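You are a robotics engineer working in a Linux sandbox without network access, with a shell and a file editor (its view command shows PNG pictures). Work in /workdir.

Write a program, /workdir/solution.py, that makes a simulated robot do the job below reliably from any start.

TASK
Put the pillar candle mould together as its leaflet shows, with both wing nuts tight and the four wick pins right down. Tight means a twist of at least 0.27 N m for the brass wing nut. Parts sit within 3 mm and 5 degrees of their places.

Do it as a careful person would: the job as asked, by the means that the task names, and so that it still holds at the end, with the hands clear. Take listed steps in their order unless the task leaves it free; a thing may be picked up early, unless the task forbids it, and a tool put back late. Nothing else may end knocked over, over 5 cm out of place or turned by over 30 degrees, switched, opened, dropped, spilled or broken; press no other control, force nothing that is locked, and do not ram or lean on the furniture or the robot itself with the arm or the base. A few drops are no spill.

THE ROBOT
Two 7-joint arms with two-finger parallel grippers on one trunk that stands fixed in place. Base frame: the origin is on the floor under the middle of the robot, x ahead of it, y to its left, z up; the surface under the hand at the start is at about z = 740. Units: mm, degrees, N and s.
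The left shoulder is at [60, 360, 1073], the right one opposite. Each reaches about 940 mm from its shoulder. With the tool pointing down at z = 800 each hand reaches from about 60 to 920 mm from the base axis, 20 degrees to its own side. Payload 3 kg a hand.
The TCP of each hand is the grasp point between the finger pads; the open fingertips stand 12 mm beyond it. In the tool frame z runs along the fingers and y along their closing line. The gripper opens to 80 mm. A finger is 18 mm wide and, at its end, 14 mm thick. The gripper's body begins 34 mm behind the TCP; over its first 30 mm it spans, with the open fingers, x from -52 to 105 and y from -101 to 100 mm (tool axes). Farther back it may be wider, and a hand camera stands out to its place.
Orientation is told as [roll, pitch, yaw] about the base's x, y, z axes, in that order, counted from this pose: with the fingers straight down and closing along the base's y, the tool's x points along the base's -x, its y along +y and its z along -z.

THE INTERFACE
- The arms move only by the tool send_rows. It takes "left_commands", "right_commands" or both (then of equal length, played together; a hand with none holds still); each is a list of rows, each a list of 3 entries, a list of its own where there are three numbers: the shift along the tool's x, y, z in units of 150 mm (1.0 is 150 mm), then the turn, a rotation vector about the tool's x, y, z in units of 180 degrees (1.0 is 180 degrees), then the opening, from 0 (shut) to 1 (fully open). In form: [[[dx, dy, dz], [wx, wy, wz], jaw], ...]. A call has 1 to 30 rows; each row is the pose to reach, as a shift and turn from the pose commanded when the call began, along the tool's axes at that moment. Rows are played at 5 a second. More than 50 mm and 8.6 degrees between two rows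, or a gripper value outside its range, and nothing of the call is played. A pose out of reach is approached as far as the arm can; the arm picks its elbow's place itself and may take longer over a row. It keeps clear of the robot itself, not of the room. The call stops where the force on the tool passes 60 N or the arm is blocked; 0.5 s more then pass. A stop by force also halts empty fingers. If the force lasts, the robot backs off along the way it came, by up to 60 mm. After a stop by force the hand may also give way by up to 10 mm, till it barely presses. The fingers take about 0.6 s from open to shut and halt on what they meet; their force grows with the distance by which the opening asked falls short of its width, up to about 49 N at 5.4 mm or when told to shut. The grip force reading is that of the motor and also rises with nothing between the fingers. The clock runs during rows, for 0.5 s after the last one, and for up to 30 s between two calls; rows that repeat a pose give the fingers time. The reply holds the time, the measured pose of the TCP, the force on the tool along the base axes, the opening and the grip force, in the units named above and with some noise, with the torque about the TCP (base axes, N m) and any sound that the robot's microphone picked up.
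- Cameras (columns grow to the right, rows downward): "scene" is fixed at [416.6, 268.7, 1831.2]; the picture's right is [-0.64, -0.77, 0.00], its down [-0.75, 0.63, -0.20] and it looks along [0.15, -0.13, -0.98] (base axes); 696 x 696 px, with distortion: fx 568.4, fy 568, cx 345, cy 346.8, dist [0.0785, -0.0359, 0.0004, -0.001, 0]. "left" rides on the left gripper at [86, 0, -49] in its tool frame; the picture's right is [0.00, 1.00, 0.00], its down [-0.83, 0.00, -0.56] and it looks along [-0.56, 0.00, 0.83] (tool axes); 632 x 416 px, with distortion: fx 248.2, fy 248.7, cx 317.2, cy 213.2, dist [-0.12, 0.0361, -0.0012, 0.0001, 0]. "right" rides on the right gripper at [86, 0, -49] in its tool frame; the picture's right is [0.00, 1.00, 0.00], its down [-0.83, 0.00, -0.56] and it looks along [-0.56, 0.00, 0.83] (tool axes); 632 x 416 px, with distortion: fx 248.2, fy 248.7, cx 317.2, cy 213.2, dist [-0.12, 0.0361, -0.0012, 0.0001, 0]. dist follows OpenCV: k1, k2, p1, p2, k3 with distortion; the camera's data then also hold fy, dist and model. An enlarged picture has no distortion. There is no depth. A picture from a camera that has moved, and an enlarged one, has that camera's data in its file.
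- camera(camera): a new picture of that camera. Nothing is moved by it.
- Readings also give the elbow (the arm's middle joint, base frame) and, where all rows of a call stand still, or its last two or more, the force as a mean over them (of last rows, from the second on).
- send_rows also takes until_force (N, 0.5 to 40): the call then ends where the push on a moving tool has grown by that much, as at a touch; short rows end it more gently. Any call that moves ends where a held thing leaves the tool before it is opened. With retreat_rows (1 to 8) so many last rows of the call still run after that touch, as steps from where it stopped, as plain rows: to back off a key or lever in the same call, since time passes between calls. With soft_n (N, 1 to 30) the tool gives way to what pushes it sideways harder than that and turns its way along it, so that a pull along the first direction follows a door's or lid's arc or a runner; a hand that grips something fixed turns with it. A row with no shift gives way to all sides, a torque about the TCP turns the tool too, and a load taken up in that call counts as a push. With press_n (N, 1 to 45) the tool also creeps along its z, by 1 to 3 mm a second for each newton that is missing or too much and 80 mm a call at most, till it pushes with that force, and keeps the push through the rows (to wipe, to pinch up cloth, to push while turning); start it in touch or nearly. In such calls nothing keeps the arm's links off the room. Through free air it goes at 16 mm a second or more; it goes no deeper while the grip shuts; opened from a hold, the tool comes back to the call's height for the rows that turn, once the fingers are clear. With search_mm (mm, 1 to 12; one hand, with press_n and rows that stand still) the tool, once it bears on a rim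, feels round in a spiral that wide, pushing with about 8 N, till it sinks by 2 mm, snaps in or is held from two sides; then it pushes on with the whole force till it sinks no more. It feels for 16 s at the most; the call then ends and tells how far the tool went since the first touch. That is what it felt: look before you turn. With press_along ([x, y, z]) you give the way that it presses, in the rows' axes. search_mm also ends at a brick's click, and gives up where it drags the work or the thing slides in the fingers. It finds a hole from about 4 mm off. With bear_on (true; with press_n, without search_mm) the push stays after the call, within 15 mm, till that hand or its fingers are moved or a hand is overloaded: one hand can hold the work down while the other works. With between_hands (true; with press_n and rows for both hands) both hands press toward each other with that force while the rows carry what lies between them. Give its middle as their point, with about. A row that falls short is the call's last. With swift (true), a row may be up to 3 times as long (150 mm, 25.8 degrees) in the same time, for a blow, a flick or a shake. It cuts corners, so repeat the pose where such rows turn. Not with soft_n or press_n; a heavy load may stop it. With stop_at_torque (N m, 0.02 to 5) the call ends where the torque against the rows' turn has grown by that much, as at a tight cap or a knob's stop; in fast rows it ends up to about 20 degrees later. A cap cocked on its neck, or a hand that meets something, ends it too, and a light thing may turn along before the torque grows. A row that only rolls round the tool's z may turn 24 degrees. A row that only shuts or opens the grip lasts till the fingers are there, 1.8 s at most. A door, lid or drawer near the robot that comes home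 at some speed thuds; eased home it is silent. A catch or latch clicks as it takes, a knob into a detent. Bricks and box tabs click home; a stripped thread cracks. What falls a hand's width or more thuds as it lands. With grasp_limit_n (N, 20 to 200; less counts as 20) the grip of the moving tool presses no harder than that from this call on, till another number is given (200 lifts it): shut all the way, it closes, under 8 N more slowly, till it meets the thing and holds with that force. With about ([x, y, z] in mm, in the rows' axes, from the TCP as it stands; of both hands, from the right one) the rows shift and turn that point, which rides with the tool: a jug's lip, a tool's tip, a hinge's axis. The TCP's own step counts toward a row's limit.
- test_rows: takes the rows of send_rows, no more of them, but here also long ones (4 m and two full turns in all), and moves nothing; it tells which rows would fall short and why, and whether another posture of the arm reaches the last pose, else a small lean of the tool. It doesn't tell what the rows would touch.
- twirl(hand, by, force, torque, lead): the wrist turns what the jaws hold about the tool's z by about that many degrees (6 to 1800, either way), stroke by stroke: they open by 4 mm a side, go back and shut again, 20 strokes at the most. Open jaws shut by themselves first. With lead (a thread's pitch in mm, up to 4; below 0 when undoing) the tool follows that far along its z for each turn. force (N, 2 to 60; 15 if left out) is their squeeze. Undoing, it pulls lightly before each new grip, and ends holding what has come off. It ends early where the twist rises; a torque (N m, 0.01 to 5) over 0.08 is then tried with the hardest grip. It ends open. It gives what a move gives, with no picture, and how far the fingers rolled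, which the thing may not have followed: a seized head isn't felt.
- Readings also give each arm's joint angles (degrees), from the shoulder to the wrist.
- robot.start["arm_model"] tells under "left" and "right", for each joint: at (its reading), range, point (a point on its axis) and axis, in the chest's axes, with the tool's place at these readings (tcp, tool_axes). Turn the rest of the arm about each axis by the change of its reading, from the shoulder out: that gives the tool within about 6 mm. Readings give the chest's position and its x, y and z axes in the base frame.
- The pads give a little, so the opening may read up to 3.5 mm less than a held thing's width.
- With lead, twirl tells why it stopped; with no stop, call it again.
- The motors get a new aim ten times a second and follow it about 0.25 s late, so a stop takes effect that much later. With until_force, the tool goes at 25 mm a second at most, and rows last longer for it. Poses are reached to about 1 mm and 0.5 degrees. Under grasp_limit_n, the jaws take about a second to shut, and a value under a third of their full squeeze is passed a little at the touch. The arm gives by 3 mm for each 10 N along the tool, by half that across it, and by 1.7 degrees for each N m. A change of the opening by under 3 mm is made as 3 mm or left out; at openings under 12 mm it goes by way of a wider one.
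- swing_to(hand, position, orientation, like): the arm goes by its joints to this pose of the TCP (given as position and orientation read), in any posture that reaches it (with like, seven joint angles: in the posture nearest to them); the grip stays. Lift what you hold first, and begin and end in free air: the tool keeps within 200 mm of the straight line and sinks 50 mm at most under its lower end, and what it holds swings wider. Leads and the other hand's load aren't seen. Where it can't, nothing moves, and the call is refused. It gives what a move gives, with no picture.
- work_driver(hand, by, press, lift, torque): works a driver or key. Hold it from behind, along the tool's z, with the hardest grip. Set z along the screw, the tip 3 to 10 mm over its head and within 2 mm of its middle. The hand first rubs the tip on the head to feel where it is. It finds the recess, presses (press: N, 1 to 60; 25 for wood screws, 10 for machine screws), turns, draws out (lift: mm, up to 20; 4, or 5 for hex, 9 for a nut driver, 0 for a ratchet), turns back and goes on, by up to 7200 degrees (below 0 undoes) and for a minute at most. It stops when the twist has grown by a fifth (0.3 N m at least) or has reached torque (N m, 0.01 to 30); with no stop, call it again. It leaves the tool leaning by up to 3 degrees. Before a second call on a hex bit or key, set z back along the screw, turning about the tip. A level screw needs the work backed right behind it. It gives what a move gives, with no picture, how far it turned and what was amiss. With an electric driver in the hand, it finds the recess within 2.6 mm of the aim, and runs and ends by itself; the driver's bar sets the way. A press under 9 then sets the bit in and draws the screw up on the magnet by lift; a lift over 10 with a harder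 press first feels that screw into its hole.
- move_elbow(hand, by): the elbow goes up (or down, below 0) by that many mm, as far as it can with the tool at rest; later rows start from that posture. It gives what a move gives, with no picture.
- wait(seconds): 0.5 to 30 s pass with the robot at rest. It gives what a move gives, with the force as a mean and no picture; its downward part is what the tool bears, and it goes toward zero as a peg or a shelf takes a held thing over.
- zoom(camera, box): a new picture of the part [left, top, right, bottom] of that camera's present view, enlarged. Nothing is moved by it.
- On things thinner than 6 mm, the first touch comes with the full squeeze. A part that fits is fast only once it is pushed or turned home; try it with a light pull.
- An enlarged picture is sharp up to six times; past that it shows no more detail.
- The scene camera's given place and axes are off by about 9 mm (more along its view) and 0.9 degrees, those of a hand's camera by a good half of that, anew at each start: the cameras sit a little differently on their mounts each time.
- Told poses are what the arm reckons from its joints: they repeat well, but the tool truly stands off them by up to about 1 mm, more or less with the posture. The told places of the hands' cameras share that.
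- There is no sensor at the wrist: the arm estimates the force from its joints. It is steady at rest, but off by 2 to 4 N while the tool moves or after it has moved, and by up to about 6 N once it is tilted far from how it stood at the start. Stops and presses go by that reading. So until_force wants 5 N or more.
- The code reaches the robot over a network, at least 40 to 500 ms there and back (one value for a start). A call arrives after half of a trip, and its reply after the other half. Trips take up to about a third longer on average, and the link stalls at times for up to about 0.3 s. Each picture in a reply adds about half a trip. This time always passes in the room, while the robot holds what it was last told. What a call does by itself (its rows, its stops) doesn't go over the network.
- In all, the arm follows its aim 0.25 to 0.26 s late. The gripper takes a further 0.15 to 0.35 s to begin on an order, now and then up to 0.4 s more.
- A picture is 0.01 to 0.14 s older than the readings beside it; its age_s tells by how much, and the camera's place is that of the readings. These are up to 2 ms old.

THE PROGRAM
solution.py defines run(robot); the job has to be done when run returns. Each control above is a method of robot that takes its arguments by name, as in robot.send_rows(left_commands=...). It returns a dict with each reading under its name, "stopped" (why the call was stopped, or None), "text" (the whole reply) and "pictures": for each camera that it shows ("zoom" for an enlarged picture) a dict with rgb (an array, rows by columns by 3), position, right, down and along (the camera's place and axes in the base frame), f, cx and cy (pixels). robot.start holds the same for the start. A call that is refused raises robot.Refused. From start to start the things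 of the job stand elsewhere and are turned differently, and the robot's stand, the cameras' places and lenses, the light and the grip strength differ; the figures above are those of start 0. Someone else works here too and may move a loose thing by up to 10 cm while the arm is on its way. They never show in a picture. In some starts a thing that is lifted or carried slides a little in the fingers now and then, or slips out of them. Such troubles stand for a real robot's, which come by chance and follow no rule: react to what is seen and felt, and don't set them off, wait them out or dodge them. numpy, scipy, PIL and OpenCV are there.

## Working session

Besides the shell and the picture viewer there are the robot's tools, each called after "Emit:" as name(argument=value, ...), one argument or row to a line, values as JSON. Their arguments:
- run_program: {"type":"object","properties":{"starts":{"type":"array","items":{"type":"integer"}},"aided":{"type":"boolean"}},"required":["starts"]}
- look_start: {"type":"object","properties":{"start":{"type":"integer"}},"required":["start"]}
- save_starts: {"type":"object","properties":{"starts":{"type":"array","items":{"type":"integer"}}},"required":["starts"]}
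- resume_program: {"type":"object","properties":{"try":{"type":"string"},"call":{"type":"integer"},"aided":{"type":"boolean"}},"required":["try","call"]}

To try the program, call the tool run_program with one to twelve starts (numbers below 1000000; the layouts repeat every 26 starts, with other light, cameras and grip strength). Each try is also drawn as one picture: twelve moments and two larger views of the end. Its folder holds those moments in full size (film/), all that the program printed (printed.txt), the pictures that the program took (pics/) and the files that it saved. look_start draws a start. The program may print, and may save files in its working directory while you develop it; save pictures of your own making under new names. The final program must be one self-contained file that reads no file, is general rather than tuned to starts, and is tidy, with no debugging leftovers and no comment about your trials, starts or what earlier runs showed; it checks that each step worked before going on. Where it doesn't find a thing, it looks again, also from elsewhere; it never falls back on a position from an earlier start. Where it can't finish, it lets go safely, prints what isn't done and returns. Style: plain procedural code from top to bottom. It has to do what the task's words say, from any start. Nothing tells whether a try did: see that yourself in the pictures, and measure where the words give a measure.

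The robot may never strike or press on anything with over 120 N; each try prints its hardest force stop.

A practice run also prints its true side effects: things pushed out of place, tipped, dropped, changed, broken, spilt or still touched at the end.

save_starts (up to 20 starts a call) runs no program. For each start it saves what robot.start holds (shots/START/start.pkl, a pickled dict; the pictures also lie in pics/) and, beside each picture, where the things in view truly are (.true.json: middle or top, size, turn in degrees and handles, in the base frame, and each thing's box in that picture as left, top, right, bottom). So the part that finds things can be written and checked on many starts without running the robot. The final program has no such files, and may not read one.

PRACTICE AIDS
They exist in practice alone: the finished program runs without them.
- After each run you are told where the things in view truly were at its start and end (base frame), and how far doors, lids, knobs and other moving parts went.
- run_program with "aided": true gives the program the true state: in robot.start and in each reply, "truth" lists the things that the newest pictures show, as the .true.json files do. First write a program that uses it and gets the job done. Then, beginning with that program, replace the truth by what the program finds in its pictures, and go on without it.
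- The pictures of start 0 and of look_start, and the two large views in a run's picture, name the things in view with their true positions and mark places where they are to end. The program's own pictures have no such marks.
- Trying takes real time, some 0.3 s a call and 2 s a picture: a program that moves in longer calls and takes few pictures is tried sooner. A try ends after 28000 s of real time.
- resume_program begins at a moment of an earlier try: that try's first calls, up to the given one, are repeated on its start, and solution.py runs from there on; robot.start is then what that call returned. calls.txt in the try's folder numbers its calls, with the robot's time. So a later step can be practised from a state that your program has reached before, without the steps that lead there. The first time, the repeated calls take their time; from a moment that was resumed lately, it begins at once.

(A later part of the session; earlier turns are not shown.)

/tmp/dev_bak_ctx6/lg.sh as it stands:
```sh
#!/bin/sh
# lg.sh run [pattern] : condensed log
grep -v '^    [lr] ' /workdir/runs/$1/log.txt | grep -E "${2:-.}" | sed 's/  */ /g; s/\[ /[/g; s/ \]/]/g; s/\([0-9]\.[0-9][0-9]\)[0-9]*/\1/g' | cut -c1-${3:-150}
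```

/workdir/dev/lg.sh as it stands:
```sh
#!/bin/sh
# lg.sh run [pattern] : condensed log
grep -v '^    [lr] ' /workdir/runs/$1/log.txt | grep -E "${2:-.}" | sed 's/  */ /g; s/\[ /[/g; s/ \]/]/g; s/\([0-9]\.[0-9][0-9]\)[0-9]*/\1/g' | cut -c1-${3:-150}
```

Emit:
run_program(
  starts=[38,64,41,67,29,36,39,27,28,31,32,63],
)

```text
start 38: the program ran to its end; ended at 1698 s after 970 calls; force stops 0; side effects: none; picture: runs/054_start38/film.png
truly, at the start (base frame, mm): mould stand middle [644.0, 312.0, 801.0], turned -79.0 degrees; red tip plug middle [639.0, 528.0, 756.0], turned -21.0 degrees; mould tube middle [580.0, 603.0, 780.0], turned -174.0 degrees; blue pin guide middle [511.0, 286.0, 752.0], turned -76.0 degrees; wick pin middle [566.0, -34.0, 809.0], turned -89.0 degrees; red tip plug middle [451.0, 551.0, 756.0], turned -95.0 degrees; mould tube middle [444.0, 406.0, 780.0], turned -123.0 degrees; blue pin guide middle [576.0, 104.0, 752.0], turned -125.0 degrees; wick pin middle [608.0, -33.0, 809.0], turned -89.0 degrees; red tip plug middle [880.0, 636.0, 756.0], turned -85.0 degrees; mould tube middle [738.0, 591.0, 780.0], turned 76.0 degrees; blue pin guide middle [487.0, 191.0, 752.0], turned -92.0 degrees; wick pin middle [652.0, -31.0, 809.0], turned -89.0 degrees; red tip plug middle [544.0, 509.0, 756.0], turned 159.0 degrees; mould tube middle [805.0, 591.0, 780.0], turned -81.0 degrees; blue pin guide middle [757.0, 96.0, 752.0], turned 37.0 degrees
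truly, at the end (base frame, mm): mould stand middle [629.0, 301.0, 801.0], turned -79.0 degrees; red tip plug middle [635.0, 275.0, 768.0], turned -19.0 degrees; mould tube middle [634.0, 275.0, 805.0], turned -169.0 degrees; blue pin guide middle [646.0, 221.0, 850.0], turned -116.0 degrees; wick pin middle [625.0, 328.0, 816.0], turned -92.0 degrees; red tip plug middle [614.0, 380.0, 768.0], turned -26.0 degrees; mould tube middle [614.0, 381.0, 805.0], turned -168.0 degrees; blue pin guide middle [635.0, 274.0, 850.0], turned -122.0 degrees; wick pin middle [646.0, 221.0, 816.0], turned -136.0 degrees; red tip plug middle [645.0, 221.0, 768.0], turned 6.0 degrees; mould tube middle [625.0, 328.0, 805.0], turned 48.0 degrees; blue pin guide middle [616.0, 380.0, 850.0], turned -30.0 degrees; wick pin middle [635.0, 274.0, 816.0], turned -91.0 degrees; red tip plug middle [625.0, 328.0, 768.0], turned 165.0 degrees; mould tube middle [645.0, 221.0, 804.0], turned -49.0 degrees; blue pin guide middle [625.0, 328.0, 850.0], turned 36.0 degrees

start 64: the program ran to its end; ended at 1590 s after 948 calls; force stops 0; side effects: none; picture: runs/054_start64/film.png
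truly, at the start (base frame, mm): mould stand middle [644.0, 312.0, 801.0], turned -79.0 degrees; red tip plug middle [639.0, 528.0, 756.0], turned -21.0 degrees; mould tube middle [580.0, 603.0, 780.0], turned -174.0 degrees; blue pin guide middle [511.0, 286.0, 752.0], turned -76.0 degrees; wick pin middle [566.0, -34.0, 809.0], turned -89.0 degrees; red tip plug middle [451.0, 551.0, 756.0], turned -95.0 degrees; mould tube middle [444.0, 406.0, 780.0], turned -123.0 degrees; blue pin guide middle [576.0, 104.0, 752.0], turned -125.0 degrees; wick pin middle [608.0, -33.0, 809.0], turned -89.0 degrees; red tip plug middle [880.0, 636.0, 756.0], turned -85.0 degrees; mould tube middle [738.0, 591.0, 780.0], turned 76.0 degrees; blue pin guide middle [487.0, 191.0, 752.0], turned -92.0 degrees; wick pin middle [652.0, -31.0, 809.0], turned -89.0 degrees; red tip plug middle [544.0, 509.0, 756.0], turned 159.0 degrees; mould tube middle [805.0, 591.0, 780.0], turned -81.0 degrees; blue pin guide middle [757.0, 96.0, 752.0], turned 37.0 degrees
truly, at the end (base frame, mm): mould stand middle [619.0, 294.0, 801.0], turned -72.0 degrees; red tip plug middle [610.0, 319.0, 768.0], turned -25.0 degrees; mould tube middle [611.0, 319.0, 805.0], turned 139.0 degrees; blue pin guide middle [511.0, 286.0, 752.0], turned -76.0 degrees; wick pin middle [566.0, -34.0, 809.0], turned -89.0 degrees; red tip plug middle [594.0, 371.0, 768.0], turned -44.0 degrees; mould tube middle [645.0, 216.0, 805.0], turned -126.0 degrees; blue pin guide middle [576.0, 104.0, 752.0], turned -125.0 degrees; wick pin middle [608.0, -33.0, 809.0], turned -89.0 degrees; red tip plug middle [645.0, 217.0, 768.0], turned 11.0 degrees; mould tube middle [594.0, 370.0, 805.0], turned 54.0 degrees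; blue pin guide middle [487.0, 191.0, 752.0], turned -92.0 degrees; wick pin middle [652.0, -31.0, 809.0], turned -89.0 degrees; red tip plug middle [628.0, 269.0, 768.0], turned 168.0 degrees; mould tube middle [628.0, 268.0, 805.0], turned -74.0 degrees; blue pin guide middle [757.0, 96.0, 752.0], turned 37.0 degrees

start 41: the program ran to its end; ended at 2253 s after 1301 calls; force stops 0; side effects: none; picture: runs/054_start41/film.png
truly, at the start (base frame, mm): mould stand middle [640.0, 146.0, 806.0], turned -92.0 degrees; red tip plug middle [401.0, 309.0, 760.0], turned 0.0 degrees; mould tube middle [487.0, 266.0, 784.0], turned 120.0 degrees; blue pin guide middle [889.0, -137.0, 756.0], turned -84.0 degrees; wick pin middle [681.0, -147.0, 813.0], turned -86.0 degrees; red tip plug middle [608.0, 347.0, 760.0], turned 141.0 degrees; mould tube middle [615.0, 428.0, 784.0], turned -35.0 degrees; blue pin guide middle [419.0, 206.0, 756.0], turned -77.0 degrees; wick pin middle [723.0, -145.0, 813.0], turned -86.0 degrees; red tip plug middle [941.0, 421.0, 760.0], turned -152.0 degrees; mould tube middle [714.0, 443.0, 784.0], turned -99.0 degrees; blue pin guide middle [489.0, 40.0, 756.0], turned -152.0 degrees; wick pin middle [767.0, -140.0, 813.0], turned -86.0 degrees; red tip plug middle [706.0, 352.0, 760.0], turned 45.0 degrees; mould tube middle [814.0, 417.0, 784.0], turned -87.0 degrees; blue pin guide middle [590.0, -157.0, 756.0], turned -10.0 degrees
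truly, at the end (base frame, mm): mould stand middle [639.0, 146.0, 806.0], turned -92.0 degrees; red tip plug middle [642.0, 227.0, 772.0], turned -88.0 degrees; mould tube middle [643.0, 227.0, 809.0], turned 122.0 degrees; blue pin guide middle [636.0, 66.0, 854.0], turned -146.0 degrees; wick pin middle [636.0, 66.0, 820.0], turned 58.0 degrees; red tip plug middle [640.0, 173.0, 772.0], turned 126.0 degrees; mould tube middle [639.0, 173.0, 809.0], turned -37.0 degrees; blue pin guide middle [642.0, 227.0, 854.0], turned -15.0 degrees; wick pin middle [640.0, 174.0, 820.0], turned -52.0 degrees; red tip plug middle [637.0, 64.0, 772.0], turned -41.0 degrees; mould tube middle [639.0, 119.0, 809.0], turned -97.0 degrees; blue pin guide middle [640.0, 174.0, 854.0], turned 145.0 degrees; wick pin middle [642.0, 226.0, 820.0], turned -146.0 degrees; red tip plug middle [639.0, 118.0, 772.0], turned 25.0 degrees; mould tube middle [636.0, 64.0, 809.0], turned 8.0 degrees; blue pin guide middle [639.0, 118.0, 854.0], turned -42.0 degrees

start 67: the program ran to its end; ended at 2380 s after 1326 calls; force stops 0; side effects: none; picture: runs/054_start67/film.png
truly, at the start (base frame, mm): mould stand middle [640.0, 146.0, 806.0], turned -92.0 degrees; red tip plug middle [401.0, 309.0, 760.0], turned 0.0 degrees; mould tube middle [487.0, 266.0, 784.0], turned 120.0 degrees; blue pin guide middle [889.0, -137.0, 756.0], turned -84.0 degrees; wick pin middle [681.0, -147.0, 813.0], turned -86.0 degrees; red tip plug middle [608.0, 347.0, 760.0], turned 141.0 degrees; mould tube middle [615.0, 428.0, 784.0], turned -35.0 degrees; blue pin guide middle [419.0, 206.0, 756.0], turned -77.0 degrees; wick pin middle [723.0, -145.0, 813.0], turned -86.0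 degrees; red tip plug middle [941.0, 421.0, 760.0], turned -152.0 degrees; mould tube middle [714.0, 443.0, 784.0], turned -99.0 degrees; blue pin guide middle [489.0, 40.0, 756.0], turned -152.0 degrees; wick pin middle [767.0, -140.0, 813.0], turned -86.0 degrees; red tip plug middle [706.0, 352.0, 760.0], turned 45.0 degrees; mould tube middle [814.0, 417.0, 784.0], turned -87.0 degrees; blue pin guide middle [590.0, -157.0, 756.0], turned -10.0 degrees
truly, at the end (base frame, mm): mould stand middle [641.0, 146.0, 806.0], turned -91.0 degrees; red tip plug middle [643.0, 227.0, 772.0], turned 52.0 degrees; mould tube middle [643.0, 226.0, 809.0], turned -148.0 degrees; blue pin guide middle [639.0, 66.0, 854.0], turned -150.0 degrees; wick pin middle [644.0, 227.0, 820.0], turned -139.0 degrees; red tip plug middle [641.0, 173.0, 772.0], turned 129.0 degrees; mould tube middle [641.0, 118.0, 809.0], turned -79.0 degrees; blue pin guide middle [643.0, 226.0, 854.0], turned -7.0 degrees; wick pin middle [642.0, 173.0, 820.0], turned -85.0 degrees; red tip plug middle [639.0, 64.0, 772.0], turned -7.0 degrees; mould tube middle [641.0, 172.0, 809.0], turned -61.0 degrees; blue pin guide middle [642.0, 174.0, 854.0], turned -148.0 degrees; wick pin middle [640.0, 119.0, 820.0], turned -100.0 degrees; red tip plug middle [641.0, 118.0, 772.0], turned 26.0 degrees; mould tube middle [640.0, 64.0, 809.0], turned -56.0 degrees; blue pin guide middle [640.0, 119.0, 854.0], turned 13.0 degrees

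start 29: the program ran to its end; ended at 2540 s after 1199 calls; force stops 0; side effects: none; picture: runs/054_start29/film.png
truly, at the start (base frame, mm): mould stand middle [685.0, 178.0, 787.0], turned -97.0 degrees; red tip plug middle [763.0, 380.0, 741.0], turned 102.0 degrees; mould tube middle [485.0, 147.0, 765.0], turned -155.0 degrees; blue pin guide middle [754.0, -84.0, 738.0], turned -154.0 degrees; wick pin middle [562.0, -181.0, 794.0], turned -94.0 degrees; red tip plug middle [468.0, 290.0, 741.0], turned 174.0 degrees; mould tube middle [660.0, 439.0, 765.0], turned -86.0 degrees; blue pin guide middle [482.0, 70.0, 738.0], turned -29.0 degrees; wick pin middle [604.0, -184.0, 794.0], turned -93.0 degrees; red tip plug middle [551.0, 358.0, 741.0], turned 141.0 degrees; mould tube middle [802.0, 445.0, 765.0], turned 3.0 degrees; blue pin guide middle [587.0, 110.0, 738.0], turned 22.0 degrees; wick pin middle [648.0, -185.0, 794.0], turned -94.0 degrees; red tip plug middle [784.0, 290.0, 741.0], turned -94.0 degrees; mould tube middle [923.0, 385.0, 765.0], turned 46.0 degrees; blue pin guide middle [493.0, 1.0, 738.0], turned 56.0 degrees
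truly, at the end (base frame, mm): mould stand middle [685.0, 178.0, 787.0], turned -97.0 degrees; red tip plug middle [682.0, 151.0, 753.0], turned 105.0 degrees; mould tube middle [695.0, 257.0, 790.0], turned -157.0 degrees; blue pin guide middle [754.0, -84.0, 738.0], turned -154.0 degrees; wick pin middle [562.0, -181.0, 794.0], turned -94.0 degrees; red tip plug middle [689.0, 205.0, 753.0], turned 159.0 degrees; mould tube middle [682.0, 151.0, 790.0], turned -91.0 degrees; blue pin guide middle [482.0, 70.0, 738.0], turned -29.0 degrees; wick pin middle [604.0, -184.0, 794.0], turned -93.0 degrees; red tip plug middle [696.0, 258.0, 753.0], turned 21.0 degrees; mould tube middle [690.0, 204.0, 790.0], turned 1.0 degrees; blue pin guide middle [587.0, 110.0, 738.0], turned 22.0 degrees; wick pin middle [648.0, -185.0, 794.0], turned -94.0 degrees; red tip plug middle [675.0, 97.0, 753.0], turned 25.0 degrees; mould tube middle [693.0, 159.0, 846.0], turned 11.0 degrees; blue pin guide middle [493.0, 1.0, 738.0], turned 56.0 degrees

start 36: the program ran to its end; ended at 3165 s after 1866 calls; force stops 0; side effects: none; picture: runs/054_start36/film.png
truly, at the start (base frame, mm): mould stand middle [667.0, 142.0, 803.0], turned -90.0 degrees; red tip plug middle [549.0, 311.0, 758.0], turned -131.0 degrees; mould tube middle [705.0, 445.0, 782.0], turned 160.0 degrees; blue pin guide middle [735.0, -87.0, 754.0], turned 2.0 degrees; wick pin middle [536.0, -147.0, 811.0], turned -79.0 degrees; red tip plug middle [578.0, 412.0, 758.0], turned 27.0 degrees; mould tube middle [435.0, 301.0, 782.0], turned -25.0 degrees; blue pin guide middle [603.0, -244.0, 754.0], turned 172.0 degrees; wick pin middle [577.0, -138.0, 811.0], turned -79.0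 degrees; red tip plug middle [497.0, 125.0, 758.0], turned 90.0 degrees; mould tube middle [771.0, 304.0, 782.0], turned 102.0 degrees; blue pin guide middle [852.0, -180.0, 754.0], turned -167.0 degrees; wick pin middle [620.0, -128.0, 811.0], turned -79.0 degrees; red tip plug middle [934.0, 414.0, 758.0], turned 86.0 degrees; mould tube middle [784.0, 395.0, 782.0], turned 54.0 degrees; blue pin guide middle [807.0, -82.0, 754.0], turned 6.0 degrees
truly, at the end (base frame, mm): mould stand middle [666.0, 142.0, 803.0], turned -90.0 degrees; red tip plug middle [667.0, 115.0, 770.0], turned -67.0 degrees; mould tube middle [667.0, 114.0, 807.0], turned 89.0 degrees; blue pin guide middle [668.0, 222.0, 852.0], turned 78.0 degrees; wick pin middle [674.0, 167.0, 828.0], turned -20.0 degrees; red tip plug middle [667.0, 223.0, 770.0], turned -61.0 degrees; mould tube middle [667.0, 168.0, 807.0], turned 64.0 degrees; blue pin guide middle [667.0, 60.0, 852.0], turned 113.0 degrees; wick pin middle [668.0, 223.0, 818.0], turned -54.0 degrees; red tip plug middle [667.0, 168.0, 770.0], turned 78.0 degrees; mould tube middle [666.0, 61.0, 807.0], turned -154.0 degrees; blue pin guide middle [669.0, 170.0, 855.0], turned 71.0 degrees; wick pin middle [668.0, 170.0, 822.0], turned -109.0 degrees; red tip plug middle [666.0, 61.0, 770.0], turned -3.0 degrees; mould tube middle [667.0, 222.0, 807.0], turned 29.0 degrees; blue pin guide middle [667.0, 115.0, 852.0], turned -55.0 degrees

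start 39: the program ran to its end; ended at 1725 s after 1038 calls; force stops 0; side effects: none; picture: runs/054_start39/film.png
truly, at the start (base frame, mm): mould stand middle [621.0, 102.0, 804.0], turned -85.0 degrees; red tip plug middle [436.0, 380.0, 758.0], turned -63.0 degrees; mould tube middle [526.0, 347.0, 782.0], turned -3.0 degrees; blue pin guide middle [808.0, -174.0, 754.0], turned 16.0 degrees; wick pin middle [622.0, -108.0, 811.0], turned -87.0 degrees; red tip plug middle [476.0, 144.0, 758.0], turned -72.0 degrees; mould tube middle [411.0, 279.0, 782.0], turned -54.0 degrees; blue pin guide middle [527.0, -71.0, 754.0], turned -137.0 degrees; wick pin middle [664.0, -106.0, 811.0], turned -87.0 degrees; red tip plug middle [770.0, 338.0, 758.0], turned -84.0 degrees; mould tube middle [661.0, 389.0, 782.0], turned -95.0 degrees; blue pin guide middle [612.0, -256.0, 754.0], turned 84.0 degrees; wick pin middle [708.0, -102.0, 811.0], turned -87.0 degrees; red tip plug middle [666.0, 308.0, 758.0], turned -165.0 degrees; mould tube middle [859.0, 319.0, 782.0], turned -13.0 degrees; blue pin guide middle [430.0, -137.0, 754.0], turned 180.0 degrees
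truly, at the end (base frame, mm): mould stand middle [620.0, 102.0, 804.0], turned -85.0 degrees; red tip plug middle [619.0, 129.0, 770.0], turned -63.0 degrees; mould tube middle [619.0, 129.0, 807.0], turned 4.0 degrees; blue pin guide middle [628.0, 20.0, 852.0], turned -40.0 degrees; wick pin middle [628.0, 20.0, 818.0], turned 132.0 degrees; red tip plug middle [614.0, 183.0, 770.0], turned -153.0 degrees; mould tube middle [624.0, 75.0, 807.0], turned 1.0 degrees; blue pin guide middle [619.0, 128.0, 852.0], turned -175.0 degrees; wick pin middle [619.0, 129.0, 818.0], turned -146.0 degrees; red tip plug middle [627.0, 21.0, 770.0], turned 41.0 degrees; mould tube middle [614.0, 183.0, 807.0], turned -87.0 degrees; blue pin guide middle [625.0, 75.0, 852.0], turned 76.0 degrees; wick pin middle [615.0, 182.0, 818.0], turned 19.0 degrees; red tip plug middle [623.0, 75.0, 770.0], turned -150.0 degrees; mould tube middle [627.0, 21.0, 807.0], turned -39.0 degrees; blue pin guide middle [615.0, 182.0, 852.0], turned -100.0 degrees

start 27: the program ran to its end; ended at 2330 s after 1203 calls; force stops 0; side effects: none; picture: runs/054_start27/film.png
truly, at the start (base frame, mm): mould stand middle [649.0, 65.0, 795.0], turned -94.0 degrees; red tip plug middle [519.0, 1.0, 749.0], turned -25.0 degrees; mould tube middle [550.0, 441.0, 773.0], turned 123.0 degrees; blue pin guide middle [519.0, -144.0, 746.0], turned 104.0 degrees; wick pin middle [595.0, -163.0, 802.0], turned -87.0 degrees; red tip plug middle [612.0, 299.0, 749.0], turned 155.0 degrees; mould tube middle [369.0, 282.0, 773.0], turned 12.0 degrees; blue pin guide middle [460.0, 221.0, 746.0], turned 20.0 degrees; wick pin middle [637.0, -160.0, 802.0], turned -87.0 degrees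; red tip plug middle [452.0, 344.0, 749.0], turned -96.0 degrees; mould tube middle [737.0, 335.0, 773.0], turned 136.0 degrees; blue pin guide middle [856.0, -197.0, 746.0], turned 101.0 degrees; wick pin middle [681.0, -156.0, 802.0], turned -87.0 degrees; red tip plug middle [915.0, 387.0, 749.0], turned -30.0 degrees; mould tube middle [691.0, 415.0, 773.0], turned 8.0 degrees; blue pin guide middle [759.0, -238.0, 746.0], turned 29.0 degrees
truly, at the end (base frame, mm): mould stand middle [648.0, 65.0, 795.0], turned -95.0 degrees; red tip plug middle [655.0, 146.0, 761.0], turned -98.0 degrees; mould tube middle [647.0, 37.0, 798.0], turned 121.0 degrees; blue pin guide middle [648.0, 92.0, 844.0], turned 148.0 degrees; wick pin middle [640.0, -16.0, 809.0], turned -26.0 degrees; red tip plug middle [646.0, 38.0, 761.0], turned 151.0 degrees; mould tube middle [641.0, -17.0, 798.0], turned 118.0 degrees; blue pin guide middle [652.0, 145.0, 844.0], turned -41.0 degrees; wick pin middle [649.0, 92.0, 810.0], turned 57.0 degrees; red tip plug middle [651.0, 92.0, 761.0], turned -116.0 degrees; mould tube middle [650.0, 91.0, 798.0], turned 137.0 degrees; blue pin guide middle [640.0, -15.0, 844.0], turned 151.0 degrees; wick pin middle [653.0, 146.0, 810.0], turned 127.0 degrees; red tip plug middle [641.0, -16.0, 761.0], turned -49.0 degrees; mould tube middle [654.0, 147.0, 798.0], turned 6.0 degrees; blue pin guide middle [645.0, 39.0, 844.0], turned 98.0 degrees

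start 28: the program ran to its end; ended at 2853 s after 1688 calls; force stops 0; side effects: none; picture: runs/054_start28/film.png
truly, at the start (base frame, mm): mould stand middle [640.0, 181.0, 787.0], turned -88.0 degrees; red tip plug middle [373.0, 462.0, 741.0], turned 76.0 degrees; mould tube middle [609.0, 387.0, 765.0], turned -72.0 degrees; blue pin guide middle [630.0, -53.0, 737.0], turned 120.0 degrees; wick pin middle [745.0, -162.0, 794.0], turned -60.0 degrees; red tip plug middle [443.0, 203.0, 741.0], turned -95.0 degrees; mould tube middle [518.0, 392.0, 765.0], turned -166.0 degrees; blue pin guide middle [486.0, -124.0, 737.0], turned 105.0 degrees; wick pin middle [782.0, -141.0, 794.0], turned -60.0 degrees; red tip plug middle [366.0, 233.0, 741.0], turned 142.0 degrees; mould tube middle [697.0, 381.0, 765.0], turned 75.0 degrees; blue pin guide middle [565.0, 64.0, 737.0], turned 72.0 degrees; wick pin middle [819.0, -117.0, 794.0], turned -60.0 degrees; red tip plug middle [741.0, 490.0, 741.0], turned -40.0 degrees; mould tube middle [814.0, 449.0, 765.0], turned 0.0 degrees; blue pin guide middle [768.0, -10.0, 737.0], turned -173.0 degrees
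truly, at the end (base frame, mm): mould stand middle [640.0, 181.0, 787.0], turned -88.0 degrees; red tip plug middle [643.0, 100.0, 753.0], turned 77.0 degrees; mould tube middle [642.0, 153.0, 790.0], turned -104.0 degrees; blue pin guide middle [638.0, 261.0, 835.0], turned 54.0 degrees; wick pin middle [640.0, 207.0, 801.0], turned 47.0 degrees; red tip plug middle [638.0, 262.0, 753.0], turned 124.0 degrees; mould tube middle [640.0, 207.0, 790.0], turned 124.0 degrees; blue pin guide middle [644.0, 100.0, 835.0], turned 63.0 degrees; wick pin middle [638.0, 261.0, 801.0], turned -125.0 degrees; red tip plug middle [640.0, 208.0, 753.0], turned 25.0 degrees; mould tube middle [638.0, 261.0, 790.0], turned -87.0 degrees; blue pin guide middle [642.0, 152.0, 835.0], turned 73.0 degrees; wick pin middle [642.0, 153.0, 801.0], turned -20.0 degrees; red tip plug middle [641.0, 153.0, 753.0], turned -78.0 degrees; mould tube middle [643.0, 100.0, 790.0], turned 88.0 degrees; blue pin guide middle [640.0, 207.0, 835.0], turned 130.0 degrees

start 31: the program ran to its end; ended at 2667 s after 1349 calls; force stops 0; side effects: none; picture: runs/054_start31/film.png
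truly, at the start (base frame, mm): mould stand middle [609.0, 252.0, 804.0], turned -88.0 degrees; red tip plug middle [395.0, 388.0, 758.0], turned -100.0 degrees; mould tube middle [492.0, 329.0, 782.0], turned 159.0 degrees; blue pin guide middle [332.0, 117.0, 755.0], turned 29.0 degrees; wick pin middle [546.0, -49.0, 811.0], turned -88.0 degrees; red tip plug middle [486.0, 428.0, 758.0], turned -113.0 degrees; mould tube middle [410.0, 582.0, 782.0], turned -115.0 degrees; blue pin guide middle [827.0, 6.0, 755.0], turned -100.0 degrees; wick pin middle [588.0, -48.0, 811.0], turned -88.0 degrees; red tip plug middle [725.0, 510.0, 758.0], turned -2.0 degrees; mould tube middle [816.0, 558.0, 782.0], turned 137.0 degrees; blue pin guide middle [601.0, 65.0, 755.0], turned 11.0 degrees; wick pin middle [632.0, -45.0, 811.0], turned -88.0 degrees; red tip plug middle [621.0, 563.0, 758.0], turned -85.0 degrees; mould tube middle [694.0, 605.0, 782.0], turned 45.0 degrees; blue pin guide middle [507.0, 122.0, 755.0], turned 79.0 degrees
truly, at the end (base frame, mm): mould stand middle [609.0, 252.0, 804.0], turned -88.0 degrees; red tip plug middle [611.0, 225.0, 770.0], turned -66.0 degrees; mould tube middle [611.0, 225.0, 807.0], turned -70.0 degrees; blue pin guide middle [609.0, 279.0, 853.0], turned 153.0 degrees; wick pin middle [610.0, 225.0, 819.0], turned -132.0 degrees; red tip plug middle [606.0, 333.0, 770.0], turned -106.0 degrees; mould tube middle [610.0, 278.0, 807.0], turned 112.0 degrees; blue pin guide middle [612.0, 173.0, 853.0], turned -178.0 degrees; wick pin middle [608.0, 279.0, 819.0], turned -81.0 degrees; red tip plug middle [613.0, 170.0, 770.0], turned 110.0 degrees; mould tube middle [613.0, 170.0, 807.0], turned -122.0 degrees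; blue pin guide middle [610.0, 225.0, 853.0], turned 7.0 degrees; wick pin middle [606.0, 333.0, 819.0], turned 29.0 degrees; red tip plug middle [609.0, 279.0, 770.0], turned -102.0 degrees; mould tube middle [607.0, 333.0, 807.0], turned 107.0 degrees; blue pin guide middle [606.0, 332.0, 853.0], turned 157.0 degrees

start 32: the program ran to its end; ended at 2519 s after 1311 calls; force stops 0; side effects: none; picture: runs/054_start32/film.png
truly, at the start (base frame, mm): mould stand middle [615.0, 132.0, 788.0], turned -90.0 degrees; red tip plug middle [401.0, 61.0, 743.0], turned -107.0 degrees; mould tube middle [530.0, 407.0, 767.0], turned -115.0 degrees; blue pin guide middle [596.0, -134.0, 739.0], turned 17.0 degrees; wick pin middle [638.0, -249.0, 795.0], turned -76.0 degrees; red tip plug middle [873.0, 443.0, 743.0], turned -149.0 degrees; mould tube middle [684.0, 399.0, 767.0], turned -13.0 degrees; blue pin guide middle [524.0, -41.0, 739.0], turned 115.0 degrees; wick pin middle [678.0, -239.0, 795.0], turned -76.0 degrees; red tip plug middle [373.0, 266.0, 743.0], turned -47.0 degrees; mould tube middle [781.0, 246.0, 767.0], turned -35.0 degrees; blue pin guide middle [689.0, -81.0, 739.0], turned 78.0 degrees; wick pin middle [721.0, -227.0, 795.0], turned -76.0 degrees; red tip plug middle [783.0, 420.0, 743.0], turned -122.0 degrees; mould tube middle [478.0, 310.0, 767.0], turned -161.0 degrees; blue pin guide middle [897.0, -219.0, 739.0], turned -131.0 degrees
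truly, at the end (base frame, mm): mould stand middle [615.0, 132.0, 788.0], turned -90.0 degrees; red tip plug middle [615.0, 213.0, 755.0], turned 142.0 degrees; mould tube middle [615.0, 159.0, 792.0], turned -112.0 degrees; blue pin guide middle [614.0, 105.0, 837.0], turned 96.0 degrees; wick pin middle [614.0, 51.0, 803.0], turned 37.0 degrees; red tip plug middle [615.0, 51.0, 755.0], turned 22.0 degrees; mould tube middle [615.0, 214.0, 792.0], turned 65.0 degrees; blue pin guide middle [614.0, 159.0, 837.0], turned 112.0 degrees; wick pin middle [614.0, 213.0, 803.0], turned -140.0 degrees; red tip plug middle [615.0, 104.0, 755.0], turned 175.0 degrees; mould tube middle [615.0, 104.0, 792.0], turned -64.0 degrees; blue pin guide middle [614.0, 213.0, 837.0], turned 144.0 degrees; wick pin middle [615.0, 159.0, 803.0], turned -77.0 degrees; red tip plug middle [615.0, 159.0, 755.0], turned -121.0 degrees; mould tube middle [615.0, 51.0, 792.0], turned -172.0 degrees; blue pin guide middle [614.0, 51.0, 837.0], turned 163.0 degrees

start 63: the program ran to its end; ended at 3090 s after 1753 calls; force stops 3, the hardest at 60 N; side effects: none; picture: runs/054_start63/film.png
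truly, at the start (base frame, mm): mould stand middle [690.0, 191.0, 791.0], turned -87.0 degrees; red tip plug middle [571.0, 230.0, 745.0], turned 149.0 degrees; mould tube middle [582.0, 429.0, 769.0], turned 40.0 degrees; blue pin guide middle [864.0, -30.0, 742.0], turned 110.0 degrees; wick pin middle [632.0, -77.0, 798.0], turned -80.0 degrees; red tip plug middle [412.0, 379.0, 745.0], turned 7.0 degrees; mould tube middle [805.0, 499.0, 769.0], turned 162.0 degrees; blue pin guide middle [746.0, 10.0, 742.0], turned 179.0 degrees; wick pin middle [673.0, -70.0, 798.0], turned -80.0 degrees; red tip plug middle [579.0, 342.0, 745.0], turned -27.0 degrees; mould tube middle [605.0, 504.0, 769.0], turned 160.0 degrees; blue pin guide middle [553.0, -126.0, 742.0], turned 44.0 degrees; wick pin middle [716.0, -61.0, 798.0], turned -80.0 degrees; red tip plug middle [832.0, 412.0, 745.0], turned -116.0 degrees; mould tube middle [765.0, 342.0, 769.0], turned 175.0 degrees; blue pin guide middle [837.0, -133.0, 742.0], turned 164.0 degrees
truly, at the end (base frame, mm): mould stand middle [689.0, 191.0, 791.0], turned -87.0 degrees; red tip plug middle [685.0, 271.0, 757.0], turned 134.0 degrees; mould tube middle [685.0, 271.0, 794.0], turned -152.0 degrees; blue pin guide middle [693.0, 110.0, 840.0], turned 178.0 degrees; wick pin middle [690.0, 165.0, 806.0], turned 109.0 degrees; red tip plug middle [688.0, 218.0, 757.0], turned 37.0 degrees; mould tube middle [693.0, 110.0, 794.0], turned 143.0 degrees; blue pin guide middle [688.0, 219.0, 840.0], turned 179.0 degrees; wick pin middle [685.0, 272.0, 806.0], turned -82.0 degrees; red tip plug middle [690.0, 164.0, 757.0], turned -33.0 degrees; mould tube middle [687.0, 218.0, 794.0], turned 111.0 degrees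; blue pin guide middle [684.0, 272.0, 840.0], turned 92.0 degrees; wick pin middle [693.0, 111.0, 806.0], turned -95.0 degrees; red tip plug middle [692.0, 110.0, 757.0], turned 81.0 degrees; mould tube middle [690.0, 164.0, 794.0], turned -168.0 degrees; blue pin guide middle [690.0, 166.0, 840.0], turned 111.0 degrees
```

```bash
cd /workdir/dev; ls; cat sm.sh; ./sm.sh 054
```

```text
a.png
b.png
bak10
bak11
bak7
bak8
bak9
base.py
cal0.npy
cal0.py
de.py
di.py
e1.py
e2.py
e_tmp.py
final.sh
fit.py
fk.py
fm.py
fv.py
g1.py
g2.py
g3.py
g4.py
g5.py
g6.py
g7.py
g8.py
g9.py
guide.png
h0.png
h1.png
h2.png
hand.py
hard.pkl
lg.sh
ll.sh
ln.sh
lr.sh
m.png
m1.png
mc.py
mc1.txt
mc2.txt
meas.py
mix.py
mix1.txt
mix2.txt
mk.sh
mont.py
o1.txt
o2.txt
off.py
old_p6.py
p1_core.py
p2_vision.py
p3_find.py
p4_plan.py
p5_survey.py
p6_handle.py
p7_build.py
p8_main.py
plan.py
plate.png
plug.png
q.py
rt.py
rv.py
slips.py
sm.sh
smoke.py
st.py
st1.pkl
st10.pkl
st11.pkl
st12.pkl
st13.pkl
st14.pkl
st15.pkl
st2.pkl
st26.pkl
st3.pkl
st4.pkl
st5.pkl
st6.pkl
st7.pkl
st8.pkl
st9.pkl
sub.py
t.py
t1.py
t10.py
t11.py
t12.py
t13.py
t14.py
t15.py
t16.py
t17.py
t18.py
t2.py
t3.py
t30.py
t31.py
t4.py
t5.py
t6.py
t7.py
t8.py
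t9.py
tube.png
tw.py
x_dr.py
x_drop.py
x_hook.py
x_p.py
x_run.py
x_run_plugs.py
x_survey.py
x_t.py
#!/bin/sh
for d in /workdir/runs/$1_*; do r=$(basename $d); echo "== $r"; ./lg.sh $r "Setback|Stopped|Not done|put together|STATE end|TWIST|While|draw_in|unwind|not in its|DROP|AFTER [0-9s]" 100 | grep -v "AFTER seen True" | sed -E 's/the arm stopped on its way: //; s/STATE //; s/Setback: (the )?/!/; s/TWIST ([0-9.-]*) .*\] (-?[0-9]*).*/T\1@\2/; s/draw_in (\w+)@\[([0-9]+)[.0-9]* (-?[0-9]+).*/draw \1 \2 \3/; s/DROP (\w+).*/D/; s/has left the fingers/lost/; s/^AFTER .* (-?[0-9]+:[0-9.]+) True.*/A\1/; s/stopped in row [0-9]+ \((.)\w+ hand\): the force on the tool.*/force \1/' | uniq -c | sed -E 's/^ *1 //; s/^ +//' | head -${2:-45} | tr '\n' ';'; grep -o " T[0-9]* c" $d/log.txt | tail -1; done
== 054_start27
D;!plug lost;D;!tube lost;D;!tube lost;D;!plate lost;D;!nut lost;D;!guide lost;!forced pin set-down;D;!pin lost;The mould is put together.;end t2330.2; T2809 c
== 054_start28
unwind left;D;!plug lost;D;!tube lost;!tube is not where it was;D;!tube lost;unwind left;draw tube 694 346;unwind left;D;!nut lost;D;!guide lost;D;!pin lost;!forced pin set-down;!guide for the pin is not in its place;A guide is not in its place.;6 !pin does not go right down;The mould is put together.;end t2852.9; T3419 c
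== 054_start29
!stopped in row 7 (left hand): the held thing left the tool; the;D;!tube lost;!stopped in row 4 (left hand): the held thing left the tool; the;D;!tube lost;2 !a tube is nowhere to be seen;A tube is not in its place.;A plug is not in its place.;4 !a plug is nowhere to be seen;Not done: plug, tube, tube, plate, nut, nut, guide, guide, guide, guide, pin, pin, pin, pin, tighten;end t2539.5; T2628 c
== 054_start31
D;!plug lost;!stopped in row 4 (left hand): the held thing left the tool; the;D;!tube lost;!stopped in row 5 (left hand): the held thing left the tool; the;!stopped in row 3 (left hand): the held thing left the tool; the;!stopped in row 5 (left hand): the held thing left the tool; the;!fell short;unwind left;!stopped in row 5 (left hand): the held thing left the tool; the;draw tube 821 558;unwind left;D;!guide lost;unwind left;D;!pin lost;!forced pin set-down;The mould is put together.;end t2667.3; T2921 c
== 054_start32
D;!plug lost;D;!tube lost;D;!tube lost;D;!nut lost;!there is no room to put the nut down;While putting down: there is no room to put the nut down;D;!guide lost;D;!pin lost;!forced pin set-down;The mould is put together.;end t2518.9; T2700 c
== 054_start36
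D;!plug lost;draw plug 933 414;!plug does not go into its place;D;!tube lost;D;!tube lost;unwind left;D;!guide lost;2 unwind left;!forced pin set-down;D;!pin lost;!fell short;While putting down: fell short;!fell short;While putting down: fell short;!pin does not go into its place;unwind left;!pin does not go into its place;!fell short;!pin does not go right down;A pin is not in its place.;A guide is not in its place.;!a guide is nowhere to be seen;Not done: guide, pin, pin, pin;end t3164.7; T4302 c
== 054_start38
!stopped in row 5 (left hand): the held thing left the tool; the;!nut is not where it was;T0.42@67;T0.65@64;T0.81@-53;T1.57@66;T1.64@-54;The mould is put together.;end t1632.7;A-3:0.42;AFTER seen False [-2.58 -0.84 -1.53] 108.95 108.10;A-1:0.41; T3331 c
== 054_start39
D;!plug lost;D;!tube lost;D;!tube lost;D;!nut lost;D;!guide lost;D;!pin lost;!forced pin set-down;The mould is put together.;end t1724.7; T2251 c
== 054_start41
D;!plug lost;draw plug 934 419;draw plug 940 420;draw plug 939 419;draw plug 938 426;draw plug 934 426;draw plug 929 427;D;!tube lost;D;!tube lost;D;!nut lost;D;!guide lost;draw guide 888 -138;D;!pin lost;!forced pin set-down;!grip on the pin failed;The mould is put together.;end t2252.7; T2636 c
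== 054_start63
D;!force l;!grip on the nut failed;D;!tube lost;D;!tube lost;!stopped in row 4 (left hand): the held thing left the tool; the;!there is no room to grip the tube;draw tube 774 241;!tube did not stay where it was put;D;!plate left the fingers;draw nut 627 156;!nut did not stay where it was put;draw nut 623 149;!nut did not stay where it was put;draw nut 613 127;draw nut 611 124;!stopped in row 4 (left hand): the held thing left the tool; the;draw nut 564 283;!stopped in row 18 (left hand): the held thing left the tool; th;!stopped in row 10 (left hand): the held thing left the tool; th;!stopped in row 2 (left hand): the held thing left the tool; the;D;!guide lost;draw guide 863 -30;unwind left;D;!pin lost;!forced pin set-down;The mould is put together.;end t3090.2; T3356 c
== 054_start64
8 !nut is not seen on its rod;Not done: guide, guide, guide, guide, pin, pin, pin, pin, tightening the nuts;end t1590.4; T2396 c
== 054_start67
draw plug 941 420;draw plug 936 426;D;!plug lost;D;!tube lost;!stopped in row 5 (left hand): the held thing left the tool; the;D;!nut lost;draw nut 582 171;D;!guide lost;draw guide 888 -137;!forced pin set-down;unwind left;D;!pin lost;draw pin 714 168;The mould is put together.;end t2379.7; T2689 c
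```

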